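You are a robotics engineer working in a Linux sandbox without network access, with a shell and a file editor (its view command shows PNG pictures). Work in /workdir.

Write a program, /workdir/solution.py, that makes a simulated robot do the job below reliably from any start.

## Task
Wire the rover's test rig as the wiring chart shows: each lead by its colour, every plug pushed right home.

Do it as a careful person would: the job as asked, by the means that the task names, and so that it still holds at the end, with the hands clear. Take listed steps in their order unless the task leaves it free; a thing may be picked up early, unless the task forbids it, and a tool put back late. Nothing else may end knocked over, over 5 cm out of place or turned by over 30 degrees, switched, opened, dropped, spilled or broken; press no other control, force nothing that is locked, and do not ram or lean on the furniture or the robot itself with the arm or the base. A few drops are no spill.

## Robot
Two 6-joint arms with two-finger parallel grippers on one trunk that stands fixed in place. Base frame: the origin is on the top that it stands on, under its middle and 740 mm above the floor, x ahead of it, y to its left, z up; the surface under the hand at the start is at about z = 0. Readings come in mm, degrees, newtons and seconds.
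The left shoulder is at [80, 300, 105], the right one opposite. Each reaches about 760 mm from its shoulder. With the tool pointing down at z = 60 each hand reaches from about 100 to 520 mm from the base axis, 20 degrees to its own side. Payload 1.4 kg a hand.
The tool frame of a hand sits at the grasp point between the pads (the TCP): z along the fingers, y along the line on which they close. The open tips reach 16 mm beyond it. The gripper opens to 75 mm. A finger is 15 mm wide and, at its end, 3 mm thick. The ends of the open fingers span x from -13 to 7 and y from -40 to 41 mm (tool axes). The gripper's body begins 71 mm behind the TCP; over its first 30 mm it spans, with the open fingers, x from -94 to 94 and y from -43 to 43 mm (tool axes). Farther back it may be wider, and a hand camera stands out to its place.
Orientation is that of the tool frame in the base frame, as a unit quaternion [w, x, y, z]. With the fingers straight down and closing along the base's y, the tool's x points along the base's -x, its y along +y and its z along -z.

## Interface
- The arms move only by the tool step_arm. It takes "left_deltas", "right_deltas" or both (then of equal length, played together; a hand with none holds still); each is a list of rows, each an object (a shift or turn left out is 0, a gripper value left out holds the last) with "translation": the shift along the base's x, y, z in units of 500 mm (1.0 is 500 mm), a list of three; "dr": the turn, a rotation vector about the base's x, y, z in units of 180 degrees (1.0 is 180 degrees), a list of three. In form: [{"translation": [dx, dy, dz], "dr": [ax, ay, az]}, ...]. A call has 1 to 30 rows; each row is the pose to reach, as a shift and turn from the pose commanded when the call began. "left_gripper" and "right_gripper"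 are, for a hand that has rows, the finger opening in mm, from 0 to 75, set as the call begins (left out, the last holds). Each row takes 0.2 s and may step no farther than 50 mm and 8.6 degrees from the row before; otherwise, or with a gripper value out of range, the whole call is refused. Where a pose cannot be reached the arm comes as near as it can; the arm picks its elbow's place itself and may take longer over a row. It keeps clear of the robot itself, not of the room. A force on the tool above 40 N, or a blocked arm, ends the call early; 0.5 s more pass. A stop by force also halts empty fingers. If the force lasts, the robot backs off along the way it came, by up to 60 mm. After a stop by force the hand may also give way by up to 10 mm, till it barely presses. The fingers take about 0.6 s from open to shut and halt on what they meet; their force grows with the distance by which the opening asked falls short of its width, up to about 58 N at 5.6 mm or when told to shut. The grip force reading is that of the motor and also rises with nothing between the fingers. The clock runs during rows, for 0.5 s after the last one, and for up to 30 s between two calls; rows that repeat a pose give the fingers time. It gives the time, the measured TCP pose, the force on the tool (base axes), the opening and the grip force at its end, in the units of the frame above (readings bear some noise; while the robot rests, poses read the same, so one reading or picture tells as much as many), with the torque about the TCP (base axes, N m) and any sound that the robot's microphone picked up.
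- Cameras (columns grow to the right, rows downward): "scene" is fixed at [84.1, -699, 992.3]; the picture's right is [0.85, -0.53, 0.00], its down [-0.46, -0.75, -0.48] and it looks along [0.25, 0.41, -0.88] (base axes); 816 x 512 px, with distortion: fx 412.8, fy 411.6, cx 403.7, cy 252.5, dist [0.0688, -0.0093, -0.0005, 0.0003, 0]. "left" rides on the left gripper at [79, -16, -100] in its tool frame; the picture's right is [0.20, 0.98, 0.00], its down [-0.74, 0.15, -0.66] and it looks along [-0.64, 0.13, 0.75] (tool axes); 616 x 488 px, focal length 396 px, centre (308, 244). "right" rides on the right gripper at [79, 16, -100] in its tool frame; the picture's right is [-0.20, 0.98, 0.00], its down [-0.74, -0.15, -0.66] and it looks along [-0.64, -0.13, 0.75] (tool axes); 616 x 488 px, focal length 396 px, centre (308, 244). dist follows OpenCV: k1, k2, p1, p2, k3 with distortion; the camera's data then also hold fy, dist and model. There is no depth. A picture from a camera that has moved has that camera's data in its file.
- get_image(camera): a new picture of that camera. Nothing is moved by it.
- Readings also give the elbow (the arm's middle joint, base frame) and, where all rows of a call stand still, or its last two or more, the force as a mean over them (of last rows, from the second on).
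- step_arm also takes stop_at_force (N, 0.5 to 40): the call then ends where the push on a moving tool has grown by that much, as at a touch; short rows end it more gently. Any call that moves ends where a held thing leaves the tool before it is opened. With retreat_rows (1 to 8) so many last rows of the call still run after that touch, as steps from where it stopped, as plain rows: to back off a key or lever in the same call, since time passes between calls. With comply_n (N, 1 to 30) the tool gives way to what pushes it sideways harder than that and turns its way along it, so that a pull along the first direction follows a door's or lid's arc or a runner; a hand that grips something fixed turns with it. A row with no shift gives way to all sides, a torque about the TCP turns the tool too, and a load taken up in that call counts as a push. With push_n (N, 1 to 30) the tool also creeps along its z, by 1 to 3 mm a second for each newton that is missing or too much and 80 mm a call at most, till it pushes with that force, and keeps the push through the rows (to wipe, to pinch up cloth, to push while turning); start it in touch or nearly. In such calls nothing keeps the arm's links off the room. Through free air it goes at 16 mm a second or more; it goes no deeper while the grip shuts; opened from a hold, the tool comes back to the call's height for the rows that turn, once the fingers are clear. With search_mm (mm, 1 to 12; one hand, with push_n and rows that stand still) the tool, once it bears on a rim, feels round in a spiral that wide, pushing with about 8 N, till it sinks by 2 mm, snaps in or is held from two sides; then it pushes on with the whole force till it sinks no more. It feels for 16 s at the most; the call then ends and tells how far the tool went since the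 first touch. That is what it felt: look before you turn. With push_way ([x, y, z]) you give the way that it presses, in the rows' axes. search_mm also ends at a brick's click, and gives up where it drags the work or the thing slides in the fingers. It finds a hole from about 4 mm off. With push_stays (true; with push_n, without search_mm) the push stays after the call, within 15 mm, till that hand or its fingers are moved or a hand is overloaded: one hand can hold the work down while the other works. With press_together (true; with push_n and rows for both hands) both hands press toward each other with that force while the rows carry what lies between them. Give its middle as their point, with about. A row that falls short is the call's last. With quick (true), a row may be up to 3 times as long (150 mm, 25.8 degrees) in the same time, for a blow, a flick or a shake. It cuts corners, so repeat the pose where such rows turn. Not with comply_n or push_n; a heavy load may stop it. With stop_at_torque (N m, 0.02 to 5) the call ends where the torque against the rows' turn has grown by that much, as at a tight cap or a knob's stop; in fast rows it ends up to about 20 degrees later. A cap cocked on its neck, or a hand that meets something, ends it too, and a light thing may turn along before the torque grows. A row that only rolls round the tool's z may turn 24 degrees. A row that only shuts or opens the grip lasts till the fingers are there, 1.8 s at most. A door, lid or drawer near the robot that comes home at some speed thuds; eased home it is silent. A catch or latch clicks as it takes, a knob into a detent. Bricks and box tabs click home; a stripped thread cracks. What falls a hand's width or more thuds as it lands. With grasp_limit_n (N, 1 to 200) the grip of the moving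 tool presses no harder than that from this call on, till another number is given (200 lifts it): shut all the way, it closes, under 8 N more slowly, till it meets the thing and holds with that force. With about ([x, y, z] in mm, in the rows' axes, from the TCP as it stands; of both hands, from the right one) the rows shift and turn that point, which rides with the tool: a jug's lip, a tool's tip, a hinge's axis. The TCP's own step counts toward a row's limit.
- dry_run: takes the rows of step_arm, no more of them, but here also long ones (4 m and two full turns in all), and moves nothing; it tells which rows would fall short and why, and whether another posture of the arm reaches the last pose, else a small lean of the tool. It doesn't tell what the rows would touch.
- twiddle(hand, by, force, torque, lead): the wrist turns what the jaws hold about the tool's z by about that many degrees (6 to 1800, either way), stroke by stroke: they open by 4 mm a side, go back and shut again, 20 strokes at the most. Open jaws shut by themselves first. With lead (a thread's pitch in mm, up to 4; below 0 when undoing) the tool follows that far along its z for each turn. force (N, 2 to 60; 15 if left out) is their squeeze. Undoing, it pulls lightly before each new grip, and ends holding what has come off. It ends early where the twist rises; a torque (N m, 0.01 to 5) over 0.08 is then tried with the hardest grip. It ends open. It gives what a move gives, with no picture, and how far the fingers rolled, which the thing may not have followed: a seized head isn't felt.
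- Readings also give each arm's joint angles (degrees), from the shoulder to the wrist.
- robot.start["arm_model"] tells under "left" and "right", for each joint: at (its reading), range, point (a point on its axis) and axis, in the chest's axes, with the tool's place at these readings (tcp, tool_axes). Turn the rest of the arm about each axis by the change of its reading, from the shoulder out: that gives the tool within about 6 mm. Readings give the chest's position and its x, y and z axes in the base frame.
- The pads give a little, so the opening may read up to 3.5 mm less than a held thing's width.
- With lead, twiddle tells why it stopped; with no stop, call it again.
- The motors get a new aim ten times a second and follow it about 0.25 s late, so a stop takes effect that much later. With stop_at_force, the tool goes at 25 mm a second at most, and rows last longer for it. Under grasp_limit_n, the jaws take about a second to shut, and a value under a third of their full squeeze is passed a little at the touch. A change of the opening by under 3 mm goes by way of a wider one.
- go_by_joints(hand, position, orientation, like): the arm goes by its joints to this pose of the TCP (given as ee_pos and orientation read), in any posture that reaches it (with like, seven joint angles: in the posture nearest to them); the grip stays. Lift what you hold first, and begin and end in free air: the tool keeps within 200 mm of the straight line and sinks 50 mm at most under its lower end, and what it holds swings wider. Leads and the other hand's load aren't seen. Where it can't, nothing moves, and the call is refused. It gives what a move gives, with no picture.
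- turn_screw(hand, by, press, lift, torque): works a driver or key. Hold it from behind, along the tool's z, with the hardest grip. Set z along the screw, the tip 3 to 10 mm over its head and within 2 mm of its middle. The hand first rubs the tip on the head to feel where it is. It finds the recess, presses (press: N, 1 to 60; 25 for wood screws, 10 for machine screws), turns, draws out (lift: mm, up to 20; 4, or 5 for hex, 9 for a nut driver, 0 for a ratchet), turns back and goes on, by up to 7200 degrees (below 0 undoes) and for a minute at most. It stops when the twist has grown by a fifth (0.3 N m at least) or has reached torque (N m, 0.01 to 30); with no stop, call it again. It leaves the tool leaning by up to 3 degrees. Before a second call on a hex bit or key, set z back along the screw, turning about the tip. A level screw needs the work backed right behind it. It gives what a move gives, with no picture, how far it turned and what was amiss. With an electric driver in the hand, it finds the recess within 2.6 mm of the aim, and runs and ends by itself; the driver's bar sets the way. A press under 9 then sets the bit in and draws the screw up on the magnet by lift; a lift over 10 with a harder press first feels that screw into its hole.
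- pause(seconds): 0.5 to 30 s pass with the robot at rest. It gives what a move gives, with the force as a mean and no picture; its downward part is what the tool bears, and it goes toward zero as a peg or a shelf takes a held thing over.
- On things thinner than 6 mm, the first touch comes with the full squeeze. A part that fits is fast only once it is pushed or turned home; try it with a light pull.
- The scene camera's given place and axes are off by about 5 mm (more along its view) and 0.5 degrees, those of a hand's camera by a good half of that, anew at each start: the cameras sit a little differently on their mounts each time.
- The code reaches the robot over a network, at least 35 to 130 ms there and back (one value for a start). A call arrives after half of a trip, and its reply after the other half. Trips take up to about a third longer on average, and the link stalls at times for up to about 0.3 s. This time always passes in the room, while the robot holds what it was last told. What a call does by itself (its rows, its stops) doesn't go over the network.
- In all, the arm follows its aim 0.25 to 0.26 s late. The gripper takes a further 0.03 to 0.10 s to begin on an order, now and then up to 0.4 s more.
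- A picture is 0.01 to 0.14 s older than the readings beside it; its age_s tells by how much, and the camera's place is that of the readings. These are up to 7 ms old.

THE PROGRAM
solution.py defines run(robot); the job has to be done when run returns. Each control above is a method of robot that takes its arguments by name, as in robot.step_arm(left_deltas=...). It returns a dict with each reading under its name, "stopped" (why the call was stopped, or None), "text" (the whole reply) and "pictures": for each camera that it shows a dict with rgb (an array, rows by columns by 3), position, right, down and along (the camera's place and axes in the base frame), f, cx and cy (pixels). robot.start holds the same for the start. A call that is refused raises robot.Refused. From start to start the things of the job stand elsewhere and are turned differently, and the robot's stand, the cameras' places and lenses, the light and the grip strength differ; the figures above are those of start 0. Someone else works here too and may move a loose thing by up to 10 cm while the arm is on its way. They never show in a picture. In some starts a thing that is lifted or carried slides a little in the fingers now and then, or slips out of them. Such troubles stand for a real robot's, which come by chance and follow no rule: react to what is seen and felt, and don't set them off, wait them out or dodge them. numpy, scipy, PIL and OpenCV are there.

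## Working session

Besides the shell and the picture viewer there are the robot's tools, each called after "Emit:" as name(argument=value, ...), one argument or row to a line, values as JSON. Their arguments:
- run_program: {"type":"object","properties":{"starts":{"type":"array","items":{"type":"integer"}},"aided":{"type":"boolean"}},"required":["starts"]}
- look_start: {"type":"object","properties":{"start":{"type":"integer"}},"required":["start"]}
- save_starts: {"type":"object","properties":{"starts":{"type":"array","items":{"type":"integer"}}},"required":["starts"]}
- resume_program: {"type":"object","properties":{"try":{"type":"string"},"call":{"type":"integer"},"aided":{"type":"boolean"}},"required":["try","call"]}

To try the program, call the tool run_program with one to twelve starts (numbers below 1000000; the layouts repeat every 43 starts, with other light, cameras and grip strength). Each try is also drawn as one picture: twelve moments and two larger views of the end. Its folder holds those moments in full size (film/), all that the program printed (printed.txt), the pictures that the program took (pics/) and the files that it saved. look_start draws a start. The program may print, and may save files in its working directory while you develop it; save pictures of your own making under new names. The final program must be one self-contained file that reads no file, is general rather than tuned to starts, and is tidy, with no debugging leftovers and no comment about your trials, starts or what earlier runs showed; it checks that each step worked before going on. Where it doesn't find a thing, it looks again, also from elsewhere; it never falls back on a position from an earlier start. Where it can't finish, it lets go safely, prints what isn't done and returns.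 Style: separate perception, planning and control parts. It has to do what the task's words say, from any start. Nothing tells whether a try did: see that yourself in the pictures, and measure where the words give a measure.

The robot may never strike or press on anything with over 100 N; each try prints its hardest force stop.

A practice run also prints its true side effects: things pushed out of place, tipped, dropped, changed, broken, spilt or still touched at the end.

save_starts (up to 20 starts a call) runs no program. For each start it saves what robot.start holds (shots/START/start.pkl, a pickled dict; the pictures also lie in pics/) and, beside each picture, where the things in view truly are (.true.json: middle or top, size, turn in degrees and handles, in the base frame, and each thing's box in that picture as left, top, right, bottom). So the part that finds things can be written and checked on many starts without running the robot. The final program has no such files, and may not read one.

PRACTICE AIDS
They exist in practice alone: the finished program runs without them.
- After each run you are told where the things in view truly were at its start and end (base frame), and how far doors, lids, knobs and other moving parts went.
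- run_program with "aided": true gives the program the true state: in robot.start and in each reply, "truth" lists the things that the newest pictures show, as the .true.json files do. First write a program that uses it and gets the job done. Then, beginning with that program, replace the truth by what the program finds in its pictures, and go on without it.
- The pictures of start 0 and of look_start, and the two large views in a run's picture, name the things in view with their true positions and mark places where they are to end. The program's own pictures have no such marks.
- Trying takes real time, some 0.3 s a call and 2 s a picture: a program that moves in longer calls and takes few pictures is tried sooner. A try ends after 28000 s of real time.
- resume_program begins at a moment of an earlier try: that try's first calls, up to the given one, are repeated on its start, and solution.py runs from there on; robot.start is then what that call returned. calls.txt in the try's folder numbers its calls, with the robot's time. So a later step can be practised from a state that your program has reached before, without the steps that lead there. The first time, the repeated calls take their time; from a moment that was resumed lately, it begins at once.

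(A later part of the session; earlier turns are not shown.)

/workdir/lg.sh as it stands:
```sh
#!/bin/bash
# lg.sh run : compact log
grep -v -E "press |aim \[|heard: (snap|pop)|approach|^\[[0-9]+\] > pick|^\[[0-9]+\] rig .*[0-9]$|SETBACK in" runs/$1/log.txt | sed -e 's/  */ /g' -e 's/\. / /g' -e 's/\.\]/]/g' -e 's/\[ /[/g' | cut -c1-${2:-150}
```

Emit:
run_program(
  starts=[12,13,14,15,16,17,18,19,20,21,22,26],
  aided=true,
)

```text
start 12: the program ran to its end; ended at 2135 s after 1347 calls; force stops 0; side effects: none; picture: runs/043_start12/film.png
truly, at the start (base frame, mm): yellow patch lead middle [338.0, 108.0, 3.0]; yellow jack plug middle [184.0, 108.0, 6.0], turned -90.0 degrees; yellow jack plug middle [490.0, 112.0, 6.0], turned -88.0 degrees; red patch lead middle [331.0, -541.0, 3.0]; red jack plug middle [186.0, -589.0, 6.0], turned -72.0 degrees; red jack plug middle [477.0, -494.0, 6.0], turned -72.0 degrees; white patch lead middle [457.0, 88.0, 3.0]; white jack plug middle [314.0, 36.0, 6.0], turned -70.0 degrees; white jack plug middle [601.0, 142.0, 6.0], turned -70.0 degrees; green patch lead middle [478.0, -595.0, 3.0]; green jack plug middle [328.0, -564.0, 6.0], turned -96.0 degrees; green jack plug middle [625.0, -636.0, 6.0], turned -106.0 degrees; blue patch lead middle [301.0, 290.0, 3.0]; blue jack plug middle [151.0, 260.0, 6.0], turned -78.0 degrees; blue jack plug middle [451.0, 322.0, 6.0], turned -78.0 degrees; test rig middle [339.0, -196.0, 22.0], turned -96.0 degrees
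truly, at the end (base frame, mm): yellow patch lead middle [318.0, -191.0, 89.0]; yellow jack plug middle [360.0, -197.0, 53.0], turned 112.0 degrees; yellow jack plug middle [287.0, -117.0, 51.0], turned -104.0 degrees; red patch lead middle [323.0, -139.0, 85.0]; red jack plug middle [283.0, -153.0, 51.0], turned 110.0 degrees; red jack plug middle [376.0, -67.0, 51.0], turned -100.0 degrees; white patch lead middle [299.0, -217.0, 77.0]; white jack plug middle [353.0, -263.0, 52.0], turned 99.0 degrees; white jack plug middle [279.0, -189.0, 51.0], turned -155.0 degrees; green patch lead middle [335.0, -200.0, 67.0]; green jack plug middle [275.0, -224.0, 51.0], turned 103.0 degrees; green jack plug middle [368.0, -132.0, 51.0], turned -77.0 degrees; blue patch lead middle [291.0, -260.0, 62.0]; blue jack plug middle [271.0, -260.0, 51.0], turned 38.0 degrees; blue jack plug middle [346.0, -329.0, 51.0], turned -123.0 degrees; test rig middle [339.0, -195.0, 22.0], turned -96.0 degrees
[215] Trying again: the fingers did not close on the white plug alone.
[393] Trying again: the yellow plug lies out of reach.
[1014] Trying again: the right arm was stopped: stopped in row 3 (right hand): the held thing left the tool; the commanded pose is now the measured one.
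[1069] Trying again: the blue plug sits badly in the fingers.
[1164] Trying again: there is no room to swivel the blue plug.
[1187] Trying again: there is no room to swivel the blue plug.
[1343] Every lead is wired as the chart shows.

start 13: the program ran to its end; ended at 1480 s after 934 calls; force stops 2, the hardest at 46 N; side effects: none; picture: runs/043_start13/film.png
truly, at the start (base frame, mm): yellow patch lead middle [409.0, 130.0, 3.0]; yellow jack plug middle [256.0, 136.0, 6.0], turned -92.0 degrees; yellow jack plug middle [562.0, 125.0, 6.0], turned -92.0 degrees; red patch lead middle [510.0, -523.0, 3.0]; red jack plug middle [369.0, -463.0, 6.0], turned -113.0 degrees; red jack plug middle [650.0, -584.0, 6.0], turned -113.0 degrees; white patch lead middle [351.0, 118.0, 3.0]; white jack plug middle [209.0, 177.0, 6.0], turned -112.0 degrees; white jack plug middle [493.0, 61.0, 6.0], turned -112.0 degrees; green patch lead middle [422.0, -650.0, 3.0]; green jack plug middle [275.0, -607.0, 6.0], turned -106.0 degrees; green jack plug middle [569.0, -692.0, 6.0], turned -106.0 degrees; blue patch lead middle [474.0, 192.0, 3.0]; blue jack plug middle [619.0, 240.0, 6.0], turned -72.0 degrees; test rig middle [337.0, -192.0, 22.0], turned -76.0 degrees; wiring chart middle [605.0, -244.0, 133.0], turned -91.0 degrees
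truly, at the end (base frame, mm): yellow patch lead middle [304.0, -283.0, 77.0]; yellow jack plug middle [243.0, -267.0, 52.0], turned -72.0 degrees; yellow jack plug middle [335.0, -324.0, 51.0], turned -23.0 degrees; red patch lead middle [433.0, -548.0, 3.0]; red jack plug middle [282.0, -523.0, 6.0], turned -100.0 degrees; red jack plug middle [585.0, -562.0, 6.0], turned -92.0 degrees; white patch lead middle [293.0, -387.0, 95.0]; white jack plug middle [346.0, -390.0, 52.0], turned 119.0 degrees; white jack plug middle [255.0, -338.0, 51.0], turned -5.0 degrees; green patch lead middle [295.0, -346.0, 79.0]; green jack plug middle [260.0, -373.0, 51.0], turned 36.0 degrees; green jack plug middle [325.0, -259.0, 51.0], turned -109.0 degrees; blue patch lead middle [474.0, 192.0, 3.0]; blue jack plug middle [328.0, 146.0, 6.0], turned -72.0 degrees; blue jack plug middle [619.0, 240.0, 6.0], turned -72.0 degrees; test rig middle [314.0, -328.0, 22.0], turned -81.0 degrees
[70] Trying again: the fingers did not close on the green plug alone.
[285] Trying again: the right arm was stopped: out of reach.
[303] Trying again: the fingers did not close on the white plug alone.
[351] Trying again: the right arm was stopped: out of reach.
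[376] Trying again: the fingers did not close on the white plug alone.
[423] Trying again: the right arm was stopped: out of reach.
[596] Trying again: the yellow plug is not where it was seen.
[711] Trying again: there is no room to swivel the yellow plug.
[764] Trying again: socket TILT SENSOR could not be made out.
[792] Trying again: the right arm was stopped: stopped in row 2 (right hand): the force on the tool passed its limit at 46 N (the readings are from after the stop); the commanded pose is now the measured one.
[824] Trying again: the right arm was stopped: stopped in row 2 (right hand): the force on the tool passed its limit at 46 N (the readings are from after the stop); the commanded pose is now the measured one.
[928] Trying again: neither arm reaches the red lead.
[933] Not done, since dev cap. Still to be wired: red, blue.

start 14: the program ran to its end; ended at 1418 s after 919 calls; force stops 0; side effects: none; picture: runs/043_start14/film.png
truly, at the start (base frame, mm): yellow patch lead middle [441.0, 176.0, 6.0]; yellow jack plug middle [317.0, 264.0, 6.0], turned -126.0 degrees; red patch lead middle [461.0, -587.0, 3.0]; red jack plug middle [310.0, -562.0, 6.0], turned -100.0 degrees; red jack plug middle [612.0, -614.0, 6.0], turned -100.0 degrees; white patch lead middle [513.0, 144.0, 3.0]; white jack plug middle [363.0, 177.0, 6.0], turned -102.0 degrees; green patch lead middle [300.0, -525.0, 3.0]; green jack plug middle [148.0, -546.0, 6.0], turned -82.0 degrees; green jack plug middle [451.0, -503.0, 6.0], turned -82.0 degrees; blue patch lead middle [315.0, 237.0, 3.0]; blue jack plug middle [166.0, 203.0, 6.0], turned -77.0 degrees; blue jack plug middle [464.0, 273.0, 6.0], turned -77.0 degrees; test rig middle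 [316.0, -199.0, 22.0], turned -95.0 degrees
truly, at the end (base frame, mm): yellow patch lead middle [296.0, -192.0, 98.0]; yellow jack plug middle [263.0, -119.0, 51.0], turned 45.0 degrees; yellow jack plug middle [337.0, -199.0, 51.0], turned 6.0 degrees; red patch lead middle [299.0, -142.0, 87.0]; red jack plug middle [259.0, -155.0, 51.0], turned 96.0 degrees; red jack plug middle [350.0, -68.0, 51.0], turned -97.0 degrees; white patch lead middle [288.0, -199.0, 86.0]; white jack plug middle [330.0, -265.0, 51.0], turned 91.0 degrees; white jack plug middle [255.0, -191.0, 52.0], turned -159.0 degrees; green patch lead middle [288.0, -200.0, 73.0]; green jack plug middle [251.0, -227.0, 51.0], turned 71.0 degrees; green jack plug middle [343.0, -134.0, 51.0], turned -75.0 degrees; blue patch lead middle [267.0, -273.0, 77.0]; blue jack plug middle [248.0, -263.0, 51.0], turned 118.0 degrees; blue jack plug middle [323.0, -331.0, 51.0], turned -100.0 degrees; test rig middle [315.0, -197.0, 22.0], turned -96.0 degrees
[915] Every lead is wired as the chart shows.

start 15: the program ran to its end; ended at 1893 s after 1102 calls; force stops 4, the hardest at 48 N; side effects: none; picture: runs/043_start15/film.png
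truly, at the start (base frame, mm): yellow patch lead middle [283.0, 640.0, 3.0]; yellow jack plug middle [143.0, 703.0, 6.0], turned -114.0 degrees; yellow jack plug middle [423.0, 578.0, 6.0], turned -114.0 degrees; red patch lead middle [324.0, -182.0, 3.0]; red jack plug middle [172.0, -166.0, 6.0], turned -96.0 degrees; red jack plug middle [476.0, -199.0, 6.0], turned -96.0 degrees; white patch lead middle [278.0, 496.0, 3.0]; white jack plug middle [126.0, 515.0, 6.0], turned -97.0 degrees; white jack plug middle [430.0, 478.0, 6.0], turned -97.0 degrees; green patch lead middle [308.0, -295.0, 3.0]; green jack plug middle [461.0, -308.0, 6.0], turned -95.0 degrees; blue patch lead middle [395.0, 684.0, 3.0]; blue jack plug middle [244.0, 659.0, 10.0], turned -80.0 degrees; blue jack plug middle [546.0, 709.0, 6.0], turned -80.0 degrees
truly, at the end (base frame, mm): yellow patch lead middle [74.0, 64.0, 78.0]; yellow jack plug middle [57.0, 106.0, 51.0], turned 85.0 degrees; yellow jack plug middle [154.0, 57.0, 51.0], turned 131.0 degrees; red patch lead middle [167.0, 341.0, 5.0]; red jack plug middle [203.0, 373.0, 11.0], turned -166.0 degrees; white patch lead middle [103.0, 33.0, 82.0]; white jack plug middle [171.0, -8.0, 52.0], turned 90.0 degrees; white jack plug middle [75.0, 36.0, 51.0], turned -87.0 degrees; green patch lead middle [131.0, 34.0, 60.0]; green jack plug middle [84.0, 1.0, 51.0], turned 111.0 degrees; green jack plug middle [138.0, 120.0, 51.0], turned -27.0 degrees; blue patch lead middle [108.0, 733.0, 3.0]; blue jack plug middle [-41.0, 766.0, 6.0], turned -103.0 degrees; wiring chart middle [584.0, 195.0, 133.0], turned -94.0 degrees; test rig middle [133.0, 51.0, 22.0], turned -76.0 degrees
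[440] Trying again: the left arm was stopped: stopped in row 2 (left hand): the force on the tool passed its limit at 40 N (the readings are from after the stop); the commanded pose is now the measured one.
[446] Trying again: the yellow plug lies out of reach.
[452] Trying again: the yellow plug lies out of reach.
[458] Trying again: the yellow plug lies out of reach.
[817] Trying again: there is no room to swivel the red plug.
[843] Trying again: the left arm was stopped: stopped in row 11 (left hand): the force on the tool passed its limit at 41 N (the readings are from after the stop); the commanded pose is now the measured one.
[873] Trying again: the left arm was stopped: stopped in row 2 (left hand): the force on the tool passed its limit at 48 N (the readings are from after the stop); the commanded pose is now the measured one.
[900] Trying again: the left arm was stopped: stopped in row 4 (left hand): the force on the tool passed its limit at 40 N (the readings are from after the stop); the commanded pose is now the measured one.
[912] Trying again: the blue plug is not where it was seen.
[977] Trying again: the blue lead was not found.
[1039] Trying again: the blue lead was not found.
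[1099] Trying again: the blue lead was not found.
[1101] Not done, since dev cap. Still to be wired: blue, red.

start 16: the program ran to its end; ended at 1838 s after 1231 calls; force stops 1, the hardest at 40 N; side effects: none; picture: runs/043_start16/film.png
truly, at the start (base frame, mm): yellow patch lead middle [516.0, 140.0, 3.0]; yellow jack plug middle [363.0, 148.0, 6.0], turned -93.0 degrees; red patch lead middle [334.0, -512.0, 3.0]; red jack plug middle [184.0, -542.0, 6.0], turned -79.0 degrees; red jack plug middle [485.0, -484.0, 6.0], turned -79.0 degrees; white patch lead middle [300.0, 259.0, 3.0]; white jack plug middle [444.0, 311.0, 6.0], turned -70.0 degrees; green patch lead middle [282.0, -675.0, 3.0]; green jack plug middle [129.0, -685.0, 6.0], turned -86.0 degrees; green jack plug middle [434.0, -664.0, 6.0], turned -86.0 degrees; blue patch lead middle [349.0, 205.0, 3.0]; blue jack plug middle [495.0, 161.0, 6.0], turned -103.0 degrees; test rig middle [325.0, -205.0, 22.0], turned -102.0 degrees; wiring chart middle [624.0, -223.0, 133.0], turned -90.0 degrees
truly, at the end (base frame, mm): yellow patch lead middle [290.0, -193.0, 92.0]; yellow jack plug middle [346.0, -209.0, 53.0], turned 124.0 degrees; yellow jack plug middle [281.0, -122.0, 51.0], turned -109.0 degrees; red patch lead middle [311.0, -150.0, 88.0]; red jack plug middle [274.0, -157.0, 51.0], turned 88.0 degrees; red jack plug middle [373.0, -80.0, 51.0], turned -90.0 degrees; white patch lead middle [267.0, -230.0, 64.0]; white jack plug middle [333.0, -274.0, 51.0], turned 93.0 degrees; white jack plug middle [266.0, -192.0, 51.0], turned -51.0 degrees; green patch lead middle [322.0, -197.0, 59.0]; green jack plug middle [360.0, -144.0, 51.0],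 turned 93.0 degrees; green jack plug middle [259.0, -228.0, 51.0], turned -58.0 degrees; blue patch lead middle [277.0, -263.0, 83.0]; blue jack plug middle [252.0, -263.0, 51.0], turned 53.0 degrees; blue jack plug middle [320.0, -338.0, 51.0], turned -113.0 degrees; test rig middle [325.0, -205.0, 22.0], turned -102.0 degrees
[330] Trying again: the fingers did not close on the white plug alone.
[518] Trying again: the yellow plug is not where it was seen.
[528] Trying again: the yellow plug is not where it was seen.
[539] Trying again: neither arm reaches the yellow lead.
[628] Trying again: the fingers did not close on the yellow plug alone.
[648] Trying again: there is no room to swivel the yellow plug.
[942] Trying again: the blue plug is not where it was seen.
[1227] Every lead is wired as the chart shows.

start 17: the program ran to its end; ended at 2316 s after 1419 calls; force stops 3, the hardest at 49 N; side effects: none; picture: runs/043_start17/film.png
truly, at the start (base frame, mm): yellow patch lead middle [266.0, 659.0, 3.0]; yellow jack plug middle [117.0, 693.0, 6.0], turned -103.0 degrees; yellow jack plug middle [416.0, 627.0, 6.0], turned -103.0 degrees; red patch lead middle [419.0, -146.0, 3.0]; red jack plug middle [559.0, -207.0, 6.0], turned -110.0 degrees; white patch lead middle [274.0, 509.0, 3.0]; white jack plug middle [427.0, 509.0, 6.0], turned -91.0 degrees; green patch lead middle [476.0, -169.0, 4.0]; green jack plug middle [324.0, -176.0, 6.0], turned -90.0 degrees; blue patch lead middle [350.0, 591.0, 3.0]; blue jack plug middle [199.0, 613.0, 6.0], turned -98.0 degrees; blue jack plug middle [502.0, 570.0, 6.0], turned -98.0 degrees
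truly, at the end (base frame, mm): yellow patch lead middle [201.0, 202.0, 90.0]; yellow jack plug middle [255.0, 135.0, 51.0], turned -168.0 degrees; yellow jack plug middle [192.0, 224.0, 52.0], turned -87.0 degrees; red patch lead middle [321.0, 308.0, 81.0]; red jack plug middle [285.0, 263.0, 52.0], turned 42.0 degrees; red jack plug middle [375.0, 380.0, 6.0], turned 19.0 degrees; white patch lead middle [201.0, 148.0, 72.0]; white jack plug middle [175.0, 154.0, 51.0], turned 86.0 degrees; white jack plug middle [239.0, 70.0, 52.0], turned -97.0 degrees; green patch lead middle [194.0, 130.0, 67.0]; green jack plug middle [270.0, 199.0, 52.0], turned 76.0 degrees; green jack plug middle [166.0, 119.0, 51.0], turned -67.0 degrees; blue patch lead middle [140.0, -49.0, 46.0]; blue jack plug middle [62.0, -161.0, 6.0], turned -17.0 degrees; blue jack plug middle [224.0, 6.0, 51.0], turned -34.0 degrees; wiring chart middle [600.0, 224.0, 133.0], turned -87.0 degrees
[610] Trying again: the left arm was stopped: stopped in row 2 (left hand): the force on the tool passed its limit at 43 N (the readings are from after the stop); the commanded pose is now the measured one.
[629] Trying again: there is no room to swivel the yellow plug.
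[747] Trying again: the left arm was stopped: stopped in row 2 (left hand): the force on the tool passed its limit at 49 N (the readings are from after the stop); the commanded pose is now the measured one.
[794] Trying again: there is no room to swivel the red plug.
[824] Trying again: there is no room to swivel the red plug.
[842] Trying again: socket LEFT MOTOR could not be made out.
[892] Trying again: the left arm was stopped: stopped in row 3 (left hand): the force on the tool passed its limit at 43 N (the readings are from after the stop); the commanded pose is now the measured one.
[1081] Trying again: there is no room to swivel the blue plug.
[1282] Trying again: there is no room to swivel the red plug.
[1302] Trying again: there is no room to swivel the red plug.
[1381] Trying again: there is no room to swivel the red plug.
[1410] Trying again: the left arm was stopped: out of reach.
[1418] Not done, since dev cap. Still to be wired: red, blue.

start 18: the program ran to its end; ended at 2076 s after 1331 calls; force stops 1, the hardest at 44 N; side effects: none; picture: runs/043_start18/film.png
truly, at the start (base frame, mm): yellow patch lead middle [379.0, 138.0, 4.0]; yellow jack plug middle [228.0, 165.0, 6.0], turned -99.0 degrees; yellow jack plug middle [529.0, 109.0, 6.0], turned -101.0 degrees; red patch lead middle [271.0, -532.0, 3.0]; red jack plug middle [132.0, -595.0, 6.0], turned -64.0 degrees; red jack plug middle [412.0, -472.0, 6.0], turned -66.0 degrees; white patch lead middle [279.0, 154.0, 3.0]; white jack plug middle [430.0, 180.0, 6.0], turned -81.0 degrees; green patch lead middle [368.0, -624.0, 3.0]; green jack plug middle [223.0, -575.0, 6.0], turned -106.0 degrees; green jack plug middle [511.0, -678.0, 6.0], turned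 -112.0 degrees; blue patch lead middle [499.0, 184.0, 3.0]; blue jack plug middle [361.0, 118.0, 6.0], turned -64.0 degrees; blue jack plug middle [638.0, 246.0, 6.0], turned -68.0 degrees; test rig middle [347.0, -192.0, 22.0], turned -89.0 degrees; wiring chart middle [610.0, -181.0, 133.0], turned -93.0 degrees
truly, at the end (base frame, mm): yellow patch lead middle [308.0, -195.0, 83.0]; yellow jack plug middle [341.0, -205.0, 51.0], turned 141.0 degrees; yellow jack plug middle [272.0, -121.0, 51.0], turned -125.0 degrees; red patch lead middle [312.0, -147.0, 78.0]; red jack plug middle [362.0, -75.0, 51.0], turned 100.0 degrees; red jack plug middle [266.0, -156.0, 51.0], turned -103.0 degrees; white patch lead middle [269.0, -230.0, 88.0]; white jack plug middle [330.0, -270.0, 51.0], turned 92.0 degrees; white jack plug middle [260.0, -192.0, 51.0], turned -147.0 degrees; green patch lead middle [316.0, -211.0, 65.0]; green jack plug middle [254.0, -227.0, 51.0], turned 82.0 degrees; green jack plug middle [351.0, -140.0, 51.0], turned -81.0 degrees; blue patch lead middle [271.0, -262.0, 82.0]; blue jack plug middle [319.0, -335.0, 52.0], turned 75.0 degrees; blue jack plug middle [248.0, -262.0, 52.0], turned -101.0 degrees; test rig middle [319.0, -201.0, 22.0], turned -99.0 degrees
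[182] Trying again: the right arm was stopped: stopped in row 1 (right hand): the held thing left the tool; the commanded pose is now the measured one.
[211] Trying again: there is no room to swivel the green plug.
[232] Trying again: the fingers did not close on the green plug alone.
[332] Trying again: the white plug lies out of reach.
[339] Trying again: the white plug is not where it was seen.
[370] Trying again: the white plug lies out of reach.
[376] Trying again: the white plug lies out of reach.
[503] Trying again: the yellow plug is not where it was seen.
[618] Trying again: there is no room to swivel the yellow plug.
[836] Trying again: the blue plug is not where it was seen.
[1001] Trying again: the right arm was stopped: stopped in row 2 (right hand): the force on the tool passed its limit at 44 N (the readings are from after the stop); the commanded pose is now the measured one.
[1327] Every lead is wired as the chart shows.

start 19: the program ran to its end; ended at 1439 s after 960 calls; force stops 0; side effects: none; picture: runs/043_start19/film.png
truly, at the start (base frame, mm): yellow patch lead middle [260.0, 173.0, 4.0]; yellow jack plug middle [111.0, 172.0, 6.0], turned -96.0 degrees; yellow jack plug middle [396.0, 232.0, 6.0], turned -53.0 degrees; red patch lead middle [305.0, -507.0, 3.0]; red jack plug middle [163.0, -564.0, 6.0], turned -68.0 degrees; red jack plug middle [447.0, -451.0, 6.0], turned -68.0 degrees; white patch lead middle [343.0, 153.0, 3.0]; white jack plug middle [197.0, 199.0, 6.0], turned -107.0 degrees; white jack plug middle [490.0, 110.0, 6.0], turned -104.0 degrees; green patch lead middle [245.0, -682.0, 3.0]; green jack plug middle [93.0, -661.0, 6.0], turned -98.0 degrees; green jack plug middle [397.0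, -702.0, 6.0], turned -98.0 degrees; blue patch lead middle [437.0, 277.0, 3.0]; blue jack plug middle [285.0, 295.0, 6.0], turned -96.0 degrees; blue jack plug middle [589.0, 261.0, 6.0], turned -96.0 degrees; test rig middle [315.0, -175.0, 22.0], turned -107.0 degrees
truly, at the end (base frame, mm): yellow patch lead middle [290.0, -166.0, 75.0]; yellow jack plug middle [336.0, -181.0, 51.0], turned 141.0 degrees; yellow jack plug middle [279.0, -89.0, 51.0], turned -111.0 degrees; red patch lead middle [310.0, -110.0, 58.0]; red jack plug middle [268.0, -123.0, 51.0], turned 64.0 degrees; red jack plug middle [374.0, -55.0, 51.0], turned -110.0 degrees; white patch lead middle [266.0, -187.0, 61.0]; white jack plug middle [318.0, -244.0, 51.0], turned 92.0 degrees; white jack plug middle [258.0, -158.0, 53.0], turned -132.0 degrees; green patch lead middle [305.0, -180.0, 67.0]; green jack plug middle [356.0, -118.0, 51.0], turned 74.0 degrees; green jack plug middle [248.0, -192.0, 51.0], turned -68.0 degrees; blue patch lead middle [261.0, -235.0, 71.0]; blue jack plug middle [299.0, -308.0, 51.0], turned 81.0 degrees; blue jack plug middle [237.0, -227.0, 51.0], turned -152.0 degrees; test rig middle [316.0, -175.0, 22.0], turned -107.0 degrees
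[212] Trying again: the white plug lies out of reach.
[417] Trying again: the yellow plug is not where it was seen.
[956] Every lead is wired as the chart shows.

start 20: the program ran to its end; ended at 2306 s after 1475 calls; force stops 1, the hardest at 47 N; side effects: none; picture: runs/043_start20/film.png
truly, at the start (base frame, mm): yellow patch lead middle [285.0, 229.0, 3.0]; yellow jack plug middle [133.0, 215.0, 6.0], turned -85.0 degrees; yellow jack plug middle [437.0, 244.0, 6.0], turned -85.0 degrees; red patch lead middle [437.0, -561.0, 3.0]; red jack plug middle [286.0, -585.0, 6.0], turned -81.0 degrees; red jack plug middle [588.0, -538.0, 6.0], turned -81.0 degrees; white patch lead middle [346.0, 150.0, 3.0]; white jack plug middle [196.0, 177.0, 6.0], turned -100.0 degrees; white jack plug middle [497.0, 124.0, 6.0], turned -100.0 degrees; green patch lead middle [288.0, -696.0, 3.0]; green jack plug middle [143.0, -646.0, 6.0], turned -109.0 degrees; green jack plug middle [433.0, -745.0, 6.0], turned -109.0 degrees; blue patch lead middle [464.0, 275.0, 3.0]; blue jack plug middle [311.0, 289.0, 6.0], turned -95.0 degrees; blue jack plug middle [616.0, 262.0, 6.0], turned -95.0 degrees; test rig middle [372.0, -185.0, 22.0], turned -88.0 degrees
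truly, at the end (base frame, mm): yellow patch lead middle [353.0, -146.0, 65.0]; yellow jack plug middle [392.0, -194.0, 51.0], turned 80.0 degrees; yellow jack plug middle [305.0, -128.0, 51.0], turned -77.0 degrees; red patch lead middle [345.0, -145.0, 85.0]; red jack plug middle [308.0, -164.0, 51.0], turned 85.0 degrees; red jack plug middle [383.0, -62.0, 51.0], turned -86.0 degrees; white patch lead middle [348.0, -208.0, 68.0]; white jack plug middle [397.0, -260.0, 51.0], turned 77.0 degrees; white jack plug middle [310.0, -200.0, 51.0], turned -18.0 degrees; green patch lead middle [350.0, -202.0, 67.0]; green jack plug middle [313.0, -236.0, 51.0], turned 31.0 degrees; green jack plug middle [387.0, -128.0, 51.0], turned -97.0 degrees; blue patch lead middle [349.0, -267.0, 70.0]; blue jack plug middle [315.0, -272.0, 51.0], turned 142.0 degrees; blue jack plug middle [401.0, -326.0, 51.0], turned -132.0 degrees; test rig middle [370.0, -196.0, 22.0], turned -86.0 degrees
[563] Trying again: the right arm was stopped: stopped in row 2 (right hand): the force on the tool passed its limit at 47 N (the readings are from after the stop); the commanded pose is now the measured one.
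[607] Trying again: the fingers did not close on the yellow plug alone.
[626] Trying again: the fingers did not close on the yellow plug alone.
[778] Trying again: the yellow plug sits badly in the fingers.
[1020] Trying again: the right arm was stopped: out of reach.
[1212] Trying again: the right arm was stopped: stopped in row 2 (right hand): the held thing left the tool; the commanded pose is now the measured one.
[1231] Trying again: the fingers did not close on the yellow plug alone.
[1270] Trying again: the yellow plug slipped out of the fingers.
[1361] Trying again: the right arm was stopped: stopped in row 3 (right hand): the held thing left the tool; the commanded pose is now the measured one.
[1471] Every lead is wired as the chart shows.

start 21: the program ran to its end; ended at 1706 s after 1033 calls; force stops 0; side effects: none; picture: runs/043_start21/film.png
truly, at the start (base frame, mm): yellow patch lead middle [287.0, 194.0, 3.0]; yellow jack plug middle [440.0, 198.0, 6.0], turned -89.0 degrees; red patch lead middle [211.0, -483.0, 3.0]; red jack plug middle [62.0, -518.0, 6.0], turned -77.0 degrees; red jack plug middle [360.0, -448.0, 6.0], turned -77.0 degrees; white patch lead middle [361.0, 143.0, 3.0]; white jack plug middle [208.0, 136.0, 6.0], turned -87.0 degrees; white jack plug middle [513.0, 151.0, 6.0], turned -87.0 degrees; green patch lead middle [348.0, -529.0, 3.0]; green jack plug middle [195.0, -545.0, 6.0], turned -84.0 degrees; green jack plug middle [500.0, -513.0, 6.0], turned -84.0 degrees; blue patch lead middle [274.0, 231.0, 3.0]; blue jack plug middle [121.0, 227.0, 6.0], turned -88.0 degrees; blue jack plug middle [427.0, 236.0, 6.0], turned -88.0 degrees; wiring chart middle [542.0, -194.0, 133.0],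 turned -83.0 degrees; test rig middle [262.0, -135.0, 22.0], turned -74.0 degrees
truly, at the end (base frame, mm): yellow patch lead middle [228.0, -140.0, 80.0]; yellow jack plug middle [171.0, -85.0, 51.0], turned 105.0 degrees; yellow jack plug middle [272.0, -126.0, 51.0], turned -49.0 degrees; red patch lead middle [219.0, -94.0, 87.0]; red jack plug middle [228.0, -1.0, 52.0], turned 104.0 degrees; red jack plug middle [182.0, -119.0, 51.0], turned -17.0 degrees; white patch lead middle [234.0, -139.0, 82.0]; white jack plug middle [194.0, -153.0, 51.0], turned 47.0 degrees; white jack plug middle [294.0, -188.0, 51.0], turned -154.0 degrees; green patch lead middle [233.0, -146.0, 69.0]; green jack plug middle [206.0, -187.0, 51.0], turned 81.0 degrees; green jack plug middle [250.0, -64.0, 51.0], turned -53.0 degrees; blue patch lead middle [240.0, -218.0, 73.0]; blue jack plug middle [218.0, -221.0, 51.0], turned 70.0 degrees; blue jack plug middle [315.0, -251.0, 51.0], turned -78.0 degrees; wiring chart middle [542.0, -194.0, 133.0], turned -83.0 degrees
[272] Trying again: the right arm was stopped: stopped in row 16 (right hand): the held thing left the tool; the commanded pose is now the measured one.
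[521] Trying again: the yellow plug lies out of reach.
[742] Trying again: the right arm was stopped: stopped in row 3 (right hand): the held thing left the tool; the commanded pose is now the measured one.
[850] Trying again: the fingers did not close on the blue plug alone.
[1032] Every lead is wired as the chart shows.

start 22: the program ran to its end; ended at 2862 s after 2039 calls; force stops 2, the hardest at 42 N; side effects: none; picture: runs/043_start22/film.png
truly, at the start (base frame, mm): yellow patch lead middle [424.0, 128.0, 3.0]; yellow jack plug middle [273.0, 152.0, 6.0], turned -99.0 degrees; yellow jack plug middle [575.0, 105.0, 6.0], turned -99.0 degrees; red patch lead middle [472.0, -536.0, 3.0]; red jack plug middle [320.0, -549.0, 6.0], turned -85.0 degrees; red jack plug middle [625.0, -525.0, 6.0], turned -85.0 degrees; white patch lead middle [318.0, 168.0, 3.0]; white jack plug middle [165.0, 170.0, 6.0], turned -90.0 degrees; white jack plug middle [471.0, 168.0, 6.0], turned -90.0 degrees; green patch lead middle [314.0, -703.0, 3.0]; green jack plug middle [167.0, -747.0, 6.0], turned -73.0 degrees; green jack plug middle [460.0, -658.0, 6.0], turned -73.0 degrees; blue patch lead middle [451.0, 194.0, 3.0]; blue jack plug middle [298.0, 192.0, 6.0], turned -89.0 degrees; blue jack plug middle [604.0, 198.0, 6.0], turned -89.0 degrees; test rig middle [369.0, -174.0, 22.0], turned -93.0 degrees
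truly, at the end (base frame, mm): yellow patch lead middle [333.0, -162.0, 93.0]; yellow jack plug middle [313.0, -99.0, 51.0], turned 100.0 degrees; yellow jack plug middle [391.0, -175.0, 55.0], turned -79.0 degrees; red patch lead middle [346.0, -105.0, 71.0]; red jack plug middle [311.0, -135.0, 51.0], turned 101.0 degrees; red jack plug middle [398.0, -43.0, 51.0], turned -175.0 degrees; white patch lead middle [361.0, -186.0, 73.0]; white jack plug middle [388.0, -241.0, 51.0], turned 87.0 degrees; white jack plug middle [309.0, -171.0, 51.0], turned -158.0 degrees; green patch lead middle [346.0, -169.0, 57.0]; green jack plug middle [307.0, -207.0, 51.0], turned 55.0 degrees; green jack plug middle [395.0, -109.0, 51.0], turned -71.0 degrees; blue patch lead middle [325.0, -299.0, 113.0]; blue jack plug middle [384.0, -307.0, 51.0], turned 47.0 degrees; blue jack plug middle [305.0, -243.0, 51.0], turned -107.0 degrees; test rig middle [369.0, -174.0, 22.0], turned -93.0 degrees
[744] Trying again: the blue plug is not where it was seen.
[757] Trying again: the blue plug is not where it was seen.
[899] Trying again: the right arm was stopped: out of reach.
[925] Trying again: the right arm was stopped: out of reach.
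[946] Trying again: a call was refused: it found no way there; nothing moved.
[998] Trying again: the right arm was stopped: stopped in row 2 (right hand): the force on the tool passed its limit at 42 N (the readings are from after the stop); the commanded pose is now the measured one.
[1038] Trying again: the right arm was stopped: out of reach.
[1084] Trying again: the right arm was stopped: out of reach.
[2035] Not done, since not every plug was seen to be right home. Still to be wired: none.

start 26: the program ran to its end; ended at 1794 s after 1154 calls; force stops 3, the hardest at 48 N; side effects: none; picture: runs/043_start26/film.png
truly, at the start (base frame, mm): yellow patch lead middle [469.0, 618.0, 3.0]; yellow jack plug middle [320.0, 585.0, 6.0], turned -79.0 degrees; yellow jack plug middle [618.0, 654.0, 6.0], turned -77.0 degrees; red patch lead middle [300.0, -176.0, 3.0]; red jack plug middle [147.0, -181.0, 6.0], turned -92.0 degrees; red jack plug middle [452.0, -161.0, 6.0], turned -83.0 degrees; white patch lead middle [286.0, 643.0, 3.0]; white jack plug middle [141.0, 693.0, 6.0], turned -110.0 degrees; white jack plug middle [432.0, 597.0, 6.0], turned -105.0 degrees; green patch lead middle [405.0, -209.0, 3.0]; green jack plug middle [263.0, -266.0, 6.0], turned -68.0 degrees; green jack plug middle [546.0, -150.0, 6.0], turned -68.0 degrees; blue patch lead middle [468.0, 537.0, 3.0]; blue jack plug middle [315.0, 534.0, 6.0], turned -89.0 degrees; blue jack plug middle [621.0, 541.0, 6.0], turned -89.0 degrees
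truly, at the end (base frame, mm): yellow patch lead middle [212.0, 257.0, 93.0]; yellow jack plug middle [238.0, 241.0, 51.0], turned 96.0 degrees; yellow jack plug middle [200.0, 343.0, 51.0], turned -126.0 degrees; red patch lead middle [229.0, 410.0, 36.0]; red jack plug middle [300.0, 358.0, 51.0], turned -118.0 degrees; white patch lead middle [142.0, 103.0, 47.0]; white jack plug middle [207.0, 183.0, 52.0], turned 78.0 degrees; white jack plug middle [165.0, -3.0, 6.0], turned -145.0 degrees; green patch lead middle [195.0, 245.0, 85.0]; green jack plug middle [269.0, 300.0, 51.0], turned 79.0 degrees; green jack plug middle [148.0, 248.0, 51.0], turned -94.0 degrees; blue patch lead middle [468.0, 537.0, 3.0]; blue jack plug middle [315.0, 534.0, 6.0], turned -89.0 degrees; blue jack plug middle [621.0, 541.0, 6.0], turned -89.0 degrees; test rig middle [218.0, 252.0, 22.0], turned -118.0 degrees; wiring chart middle [580.0, 157.0, 133.0], turned -88.0 degrees
[302] Trying again: the left arm was stopped: stopped in row 1 (left hand): the held thing left the tool; the commanded pose is now the measured one.
[360] Trying again: the left arm was stopped: out of reach.
[378] Trying again: there is no room to swivel the white plug.
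[399] Trying again: a call was refused: it found no way there; nothing moved.
[418] Trying again: the left arm was stopped: stopped in row 2 (left hand): the force on the tool passed its limit at 40 N (the readings are from after the stop); the commanded pose is now the measured one.
[435] Trying again: the left arm was stopped: out of reach.
[455] Trying again: the left arm was stopped: out of reach.
[1036] Trying again: the red plug would not go into socket B.
[1059] Trying again: there is no room to swivel the red plug.
[1109] Trying again: the left arm was stopped: stopped in row 3 (left hand): the force on the tool passed its limit at 42 N (the readings are from after the stop); the commanded pose is now the measured one.
[1131] Trying again: there is no room to swivel the red plug.
[1153] Trying again: the left arm was stopped: stopped in row 2 (left hand): the force on the tool passed its limit at 48 N (the readings are from after the stop); the commanded pose is now the measured one.
[1153] Not done, since dev cap. Still to be wired: blue, white, red.
```

```bash
cd /workdir; ./lg.sh 043_start13 170 | grep -v -E "sits True|gap " | cut -c1-170
```

```text
[23] chart [532 -252.6 -3 ] -94 {'red': (1, 5), 'green': (3, 6), 'blue': (4, 9), 'yellow': (0, 7), 'white': (2, 8)}
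[40] search [red[407 -457 5] rig[280 34] y159 d-0 s0.98 red[691 -559 10] rig[458 278] y-22 d-3 s0.85]
[40] search [green[318 -607 3] rig[398 -93] y165 d-0 s0.87 green[616 -677 8] rig[550 172] y-13 d-2 s0.70]
[40] search [blue[333 162 2] rig[-335 138] y-159 d-1 s0.90 blue[606 265 2] rig[-357 430] y19 d1 s0.74]
[40] search [yellow[261 148 4] rig[-342 65] y-178 d0 s0.95 yellow[543 154 7] rig[-268 338] y0 d0 s0.85]
[40] search [white[215 183 1] rig[-389 31] y160 d-1 s0.98 white[488 87 0] rig[-220 266] y-21 d1 s0.87]
[40] search [green[318 -607 3] rig[398 -93] y165 d-0 s0.87 green[616 -677 8] rig[550 172] y-13 d-2 s0.70]
[54] < pick [green[318 -603 9] rig[394 -92] y166 d1 s0.86 G(right t0 toward)] 1s
[54] > lay_down right green[318 -603 9] rig[394 -92] y166 d1 s0.86 G(right t0 toward) green[191 -516 6] rig[275 -190] y160 d-0 s0.00
[59] search [green[191 -516 6] rig[275 -190] y160 d-0 s0.00 green[464 -620 8] rig[451 43] y-21 d-0 s0.00]
[70] grip 0.1 42.2 at [463.9 -636.3 22.7]
[70] ** Trying again: the fingers did not close on the green plug alone t116 w174 c26
[79] search [green[193 -514 2] rig[273 -186] y158 d-0 s0.86 green[464 -634 6] rig[465 40] y-27 d-1 s0.77]
[91] < pick [green[461 -634 7] rig[464 37] y-28 d1 s0.47 G(right t28 away)] 1s
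[91] > lay_out right L(RANGE SENSOR end [-256 70])
[94] swivel S([-72 -28 18.5] y16 a-61 t34)
[149] PUSH True green RANGE SENSOR slant 0.2 s 12.0 x 6.9 y 0.2 sc 0.83 t235 w375 c35
[155] search [green[227 80 12] rig[-286 12] y139 d23 s0.89]
[170] < pick [green[225 81 10] rig[-288 10] y144 d18 s0.65 G(right t7 away)] 2s
[170] swivel S([-135 -41 0] y16 a-65 t34)
[225] PUSH True green D slant -1.6 s 9.9 x 6.0 y 0.1 sc 0.89 t347 w605 c46
[229] search [white[215 183 1] rig[-389 29] y160 d-1 s0.98 white[488 87 0] rig[-221 265] y-21 d1 s0.87]
[244] < pick [white[210 185 9] rig[-393 25] y160 d-0 s0.82 G(left t7 toward)] 3s
[244] > lay_down left white[210 185 9] rig[-393 25] y160 d-0 s0.82 G(left t7 toward) white[135 -6 6] rig[-230 -100] y-160 d-0 s0.00
[249] search [white[135 -6 6] rig[-230 -100] y-160 d-0 s0.00 white[417 69 2] rig[-223 192] y15 d1 s0.00]
[263] < pick [white[420 66 9] rig[-219 193] y4 d2 s0.66 G(right t28 away)] 3s
[263] > lay_out right L(LIGHT STRIP end [255 61])
[266] swivel S([135 -41 0] y16 a-60 t34)
[285] ** Trying again: the right arm was stopped: out of reach t449 w802 c56
[287] > put_down right L(LIGHT STRIP end [255 62])
[295] search [white[380 -466 5] rig[280 7] y-44 d0 s0.95 white[439 -389 4] rig[222 85] y-123 d0 s0.84]
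[303] grip 0.0 42.2 at [383.9 -473.6 17.5]
[303] ** Trying again: the fingers did not close on the white plug alone t486 w869 c63
[310] search [white[377 -476 4] rig[289 2] y-50 d0 s0.96 white[442 -391 5] rig[225 88] y-128 d0 s0.91]
[324] < pick [white[375 -476 7] rig[289 -0] y-50 d-0 s0.98 G(right t28 away)] 2s
[324] > lay_out right L(LIGHT STRIP end [256 94])
[327] swivel S([135 -41 0] y16 a-62 t34)
[351] ** Trying again: the right arm was stopped: out of reach t562 w989 c70
[353] > put_down right L(LIGHT STRIP end [256 95])
[364] search [white[392 -483 4] rig[301 13] y-31 d0 s0.96 white[357 -394 2] rig[207 5] y-27 d2 s0.67]
[376] grip 2.3 55.5 at [343.8 -391.5 4.8]
[376] ** Trying again: the fingers did not close on the white plug alone t618 w1062 c79
[383] search [white[366 -485 1] rig[295 -13] y-38 d1 s0.90]
[397] < pick [white[363 -484 6] rig[294 -16] y-38 d0 s0.99 G(right t28 away)] 2s
[397] > lay_out right L(LIGHT STRIP end [256 94])
[400] swivel S([135 -41 0] y16 a-62 t34)
[423] ** Trying again: the right arm was stopped: out of reach t693 w1173 c87
[425] > put_down right L(LIGHT STRIP end [256 94])
[433] search [white[471 -385 7] rig[229 117] y-117 d0 s0.89 white[440 -396 10] rig[231 84] y-44 d-1 s0.81]
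[445] < pick [white[442 -395 7] rig[231 86] y-45 d1 s0.96 G(right t22 away)] 3s
[445] > lay_out right L(LIGHT STRIP end [256 94])
[448] swivel S([135 -41 0] y16 a-67 t34)
[520] PUSH True white LIGHT STRIP slant 23.3 s 19.1 x 3.3 y 0.3 sc 0.84 t840 w1461 c99
[526] search [white[406 -416 8] rig[240 45] y14 d11 s0.98]
[536] < pick [white[405 -414 8] rig[238 45] y17 d4 s0.92 G(right t14 away)] 2s
[536] swivel S([150 -41 0] y31 a-72 t34)
[589] PUSH True white C slant 15.9 s 16.8 x 10.0 y 0.6 sc 0.93 t937 w1662 c108
[593] search [yellow[261 148 4] rig[-341 65] y-178 d0 s0.95 yellow[543 154 7] rig[-267 338] y0 d0 s0.85]
[596] ** Trying again: the yellow plug is not where it was seen t949 w1680 c110
[618] search [yellow[371 -421 5] rig[235 11] y-148 d-0 s0.99 yellow[302 -458 12] rig[251 -67] y-95 d-0 s0.98]
[631] < pick [yellow[304 -461 6] rig[255 -66] y-95 d-1 s0.91 G(right t28 away)] 1s
[631] > lay_out right L(A end [-261 21])
[634] swivel S([-150 -41 0] y16 a-63 t34)
[690] PUSH True yellow A slant -0.3 s 13.5 x 7.4 y 0.3 sc 0.91 t1089 w1901 c118
[698] search [yellow[190 -11 9] rig[-210 -48] y76 d10 s0.99]
[711] < pick [yellow[187 -10 5] rig[-211 -51] y80 d0 s0.93 G(right t14 away)] 1s
[711] swivel None
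[711] ** Trying again: there is no room to swivel the yellow plug t1116 w1935 c121
[713] > put_down right L(A end [-261 20])
[723] search [yellow[229 -18 8] rig[-193 -13] y45 d6 s0.99]
[734] < pick [yellow[230 -21 9] rig[-188 -13] y48 d4 s0.76 G(right t14 away)] 1s
[734] swivel S([-150 -41 0] y1 a-72 t29)
[762] (not registered)
[764] (not registered)
[764] ** Trying again: socket TILT SENSOR could not be made out t1200 w2121 c136
[766] > put_down right L(A end [-353 48])
[774] search [yellow[243 -26 12] rig[-278 64] y110 d20 s0.98]
[787] < pick [yellow[248 -23 4] rig[-279 71] y125 d2 s0.96 G(right t14 away)] 1s
[787] swivel S([150 -41 0] y45 a-74 t34)
[791] ! stopped stopped in row 2 (right hand): the force on the tool passed its limit at 46 N (the readings are from after the stop); the commanded pose is now the measur
[792] ** Trying again: the right arm was stopped: stopped in row 2 (right hand): the force on the tool passed its limit at 46 N (the readings are from after the stop); th
[794] > put_down right L(A end [-352 105])
[800] (not registered)
[802] (not registered)
[804] (not registered)
[810] search [yellow[250 -153 7] rig[-176 11] y179 d-0 s0.98]
[810] > unplug right yellow 0
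[823] ! stopped stopped in row 2 (right hand): the force on the tool passed its limit at 46 N (the readings are from after the stop); the commanded pose is now the measur
[824] ** Trying again: the right arm was stopped: stopped in row 2 (right hand): the force on the tool passed its limit at 46 N (the readings are from after the stop); th
[828] search [yellow[254 -140 3] rig[-192 18] y161 d2 s0.98]
[837] < pick [yellow[250 -139 3] rig[-193 13] y163 d2 s0.95 G(right t7 away)] 2s
[837] > lay_down right yellow[250 -139 3] rig[-193 13] y163 d2 s0.95 G(right t7 away) yellow[262 -70 6] rig[-258 40] y90 d-0 s0.00
[844] search [yellow[265 -74 6] rig[-254 41] y117 d11 s0.98]
[854] < pick [yellow[262 -70 6] rig[-258 39] y122 d4 s0.96 G(right t14 away)] 1s
[854] swivel S([-150 -41 0] y12 a-72 t29)
[924] PUSH True yellow TILT SENSOR slant -2.1 s 12.9 x 7.4 y 0.4 sc 0.89 t1462 w2619 c173
[928] search [red[407 -457 5] rig[151 101] y159 d-0 s0.98 red[691 -559 10] rig[309 359] y-22 d-3 s0.85]
[928] ** Trying again: neither arm reaches the red lead t1466 w2631 c174
[933] ** Not done, since dev cap Still to be wired: red, blue t1476 w2640 c175
```

```bash
cd /workdir; grep -h -B3 "out of reach, " runs/043_start*/log.txt | sed -e 's/  */ /g' | cut -c1-260
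```

```text
[263] < pick [white[420. 66. 9.] rig[-219. 193.] y4 d2 s0.66 G(right t28 away)] 3s
[263] > lay_out right L(LIGHT STRIP end [255. 61.])
[266] swivel S([135. -41. 0.] y16 a-60 t34)
[284] ! right hand out of reach, approached as far as the arm can: row 1 (row 1: the arm would meet the robot's body; short by 3.0 mm and 0.0 degrees)
--
[324] < pick [white[ 375. -476. 7.] rig[289. -0.] y-50 d-0 s0.98 G(right t28 away)] 2s
[324] > lay_out right L(LIGHT STRIP end [256. 94.])
[327] swivel S([135. -41. 0.] y16 a-62 t34)
[350] ! right hand out of reach, approached as far as the arm can: row 1 (row 1: the arm would meet the robot's body; short by 9.0 mm and 1.0 degrees)
--
[397] < pick [white[ 363. -484. 6.] rig[294. -16.] y-38 d0 s0.99 G(right t28 away)] 2s
[397] > lay_out right L(LIGHT STRIP end [256. 94.])
[400] swivel S([135. -41. 0.] y16 a-62 t34)
[422] ! right hand out of reach, approached as far as the arm can: row 1 (row 1: the arm would meet the robot's body; short by 8.0 mm and 1.0 degrees)
--
[1391] > pick left red[383. 423. 7.] rig[-303. 141.] y69 d7 s0.98 G(left t22 away)
[1404] < pick [red[386. 424. 7.] rig[-304. 144.] y71 d-1 s0.84 G(left t22 away)] 1s
[1404] swivel S([120. -41. 0.] y-28 a-69 t34)
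[1409] ! left hand out of reach, approached as far as the arm can: row 1 (row 1: the arm would meet the robot's body; short by 23.0 mm and 6.0 degrees)
--
[994] < pick [blue[149. 114. 7.] rig[-323. -144.] y161 d0 s0.85 G(right t28 away)] 1s
[994] > lay_out right L(E end [261. 16.])
[997] swivel S([150. -41. 0.] y5 a-62 t34)
[1019] ! right hand out of reach, approached as far as the arm can: row 1 (row 1: the arm would meet the robot's body; short by 5.0 mm and 1.0 degrees)
--
[864] > pick right blue[ 340. -434. 5.] rig[268. 34.] y-44 d6 s0.92 G(right t22 away)
[878] < pick [blue[ 338. -435. 7.] rig[268. 33.] y-44 d-0 s0.87 G(right t22 away)] 2s
[878] swivel S([135. -41. 0.] y-17 a-68 t34)
[898] ! right hand out of reach, approached as far as the arm can: row 1 (row 1: the arm would meet the robot's body; short by 4.0 mm and 1.0 degrees)
--
[907] rig [ 315. -165.1 0. ] -92
[919] search [blue[ 160. -378. 20.] rig[ 218. -147.] y-100 d59 s0.62]
[919] > pick right blue[ 160. -378. 20.] rig[ 218. -147.] y-100 d59 s0.62 G(right t-18 away)
[924] ! right hand out of reach, approached as far as the arm can: row 2 (row 2: the arm would meet the robot's body; short by 6.0 mm and 1.0 degrees)
--
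[930] rig [ 314.9 -165. 0. ] -92
[940] search [blue[ 161. -378. 20.] rig[ 218. -147.] y-100 d59 s0.61]
[940] > pick right blue[ 161. -378. 20.] rig[ 218. -147.] y-100 d59 s0.61 G(right t-18 away)
[945] ! right hand out of reach, approached as far as the arm can: row 2 (row 2: the arm would meet the robot's body; short by 4.0 mm and 0.0 degrees)
--
[1004] > pick right blue[ 295. -399. 5.] rig[234. -12.] y-58 d10 s0.94 G(right t22 away)
[1015] < pick [blue[ 295. -397. 6.] rig[233. -12.] y-59 d-3 s0.85 G(right t22 away)] 2s
[1015] swivel S([135. -41. 0.] y-17 a-71 t34)
[1037] ! right hand out of reach, approached as far as the arm can: row 1 (row 1: the arm would meet the robot's body; short by 5.0 mm and 1.0 degrees)
--
[1048] > pick right blue[ 329. -420. 5.] rig[255. 23.] y-48 d7 s0.94 G(right t22 away)
[1060] < pick [blue[ 329. -421. 7.] rig[256. 23.] y-48 d-1 s0.86 G(right t22 away)] 2s
[1060] swivel S([135. -41. 0.] y-17 a-69 t34)
[1083] ! right hand out of reach, approached as far as the arm can: row 1 (row 1: the arm would meet the robot's body; short by 8.0 mm and 1.0 degrees)
--
[326] swivel S([120. -41. 0.] y-22 a-68 t34)
[347] sits True slant 16.8 s 13.4 x 14.6 y -1.2 sc 0.65
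[355] approach slant 27.4 s 19.8 x 8.2 y -0.3 sc 0.61 turn 74
[359] ! left hand out of reach, approached as far as the arm can: row 1 (row 1: the arm would meet the robot's body; short by 8.0 mm and 3.0 degrees)
--
[386] > pick left white[294. -13. 14.] rig[159. 256.] y-108 d28 s0.77 G(left t0 away)
[397] < pick [white[296. -16. 10.] rig[160. 259.] y-114 d21 s0.88 G(left t0 away)] 1s
[397] swivel S([150. -41. 0.] y-21 a-69 t34)
[398] ! left hand out of reach, approached as far as the arm can: row 15 (row 15: the arm would meet the robot's body; short by 19.0 mm and 4.0 degrees)
--
[420] > pick left white[285. 62. 6.] rig[139. 196.] y-2 d7 s0.90 G(left t22 away)
[433] < pick [white[287. 58. 7.] rig[141. 201.] y-1 d2 s0.83 G(left t22 away)] 1s
[433] swivel S([150. -41. 0.] y-28 a-66 t34)
[434] ! left hand out of reach, approached as far as the arm can: row 13 (row 13: the arm would meet the robot's body; short by 16.0 mm and 1.0 degrees)
--
[443] > pick left white[164. -1. 6.] rig[252. 120.] y-54 d9 s0.89 G(left t22 away)
[453] < pick [white[164. -5. 8.] rig[255. 122.] y-54 d2 s0.96 G(left t14 away)] 2s
[453] swivel S([150. -41. 0.] y-28 a-74 t34)
[454] ! left hand out of reach, approached as far as the arm can: row 11 (row 11: the arm would meet the robot's body; short by 21.0 mm and 3.0 degrees)
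--
[1035] press 1.0 3 step 7.4 depth -35.7 w 11.3 F [-1.2, 1.9, -4.1] turn [-0. -1.5 -0.1]
[1036] ** Trying again: the red plug would not go into socket B. t1587 w3391 c163
[1038] > put_down left L(LEFT MOTOR end [-259. -60.])
[1041] ! left hand out of reach, approached as far as the arm can: row 1 (row 1: the arm can't take that pose from this posture; short by 0.0 mm and 3.0 degrees)
```

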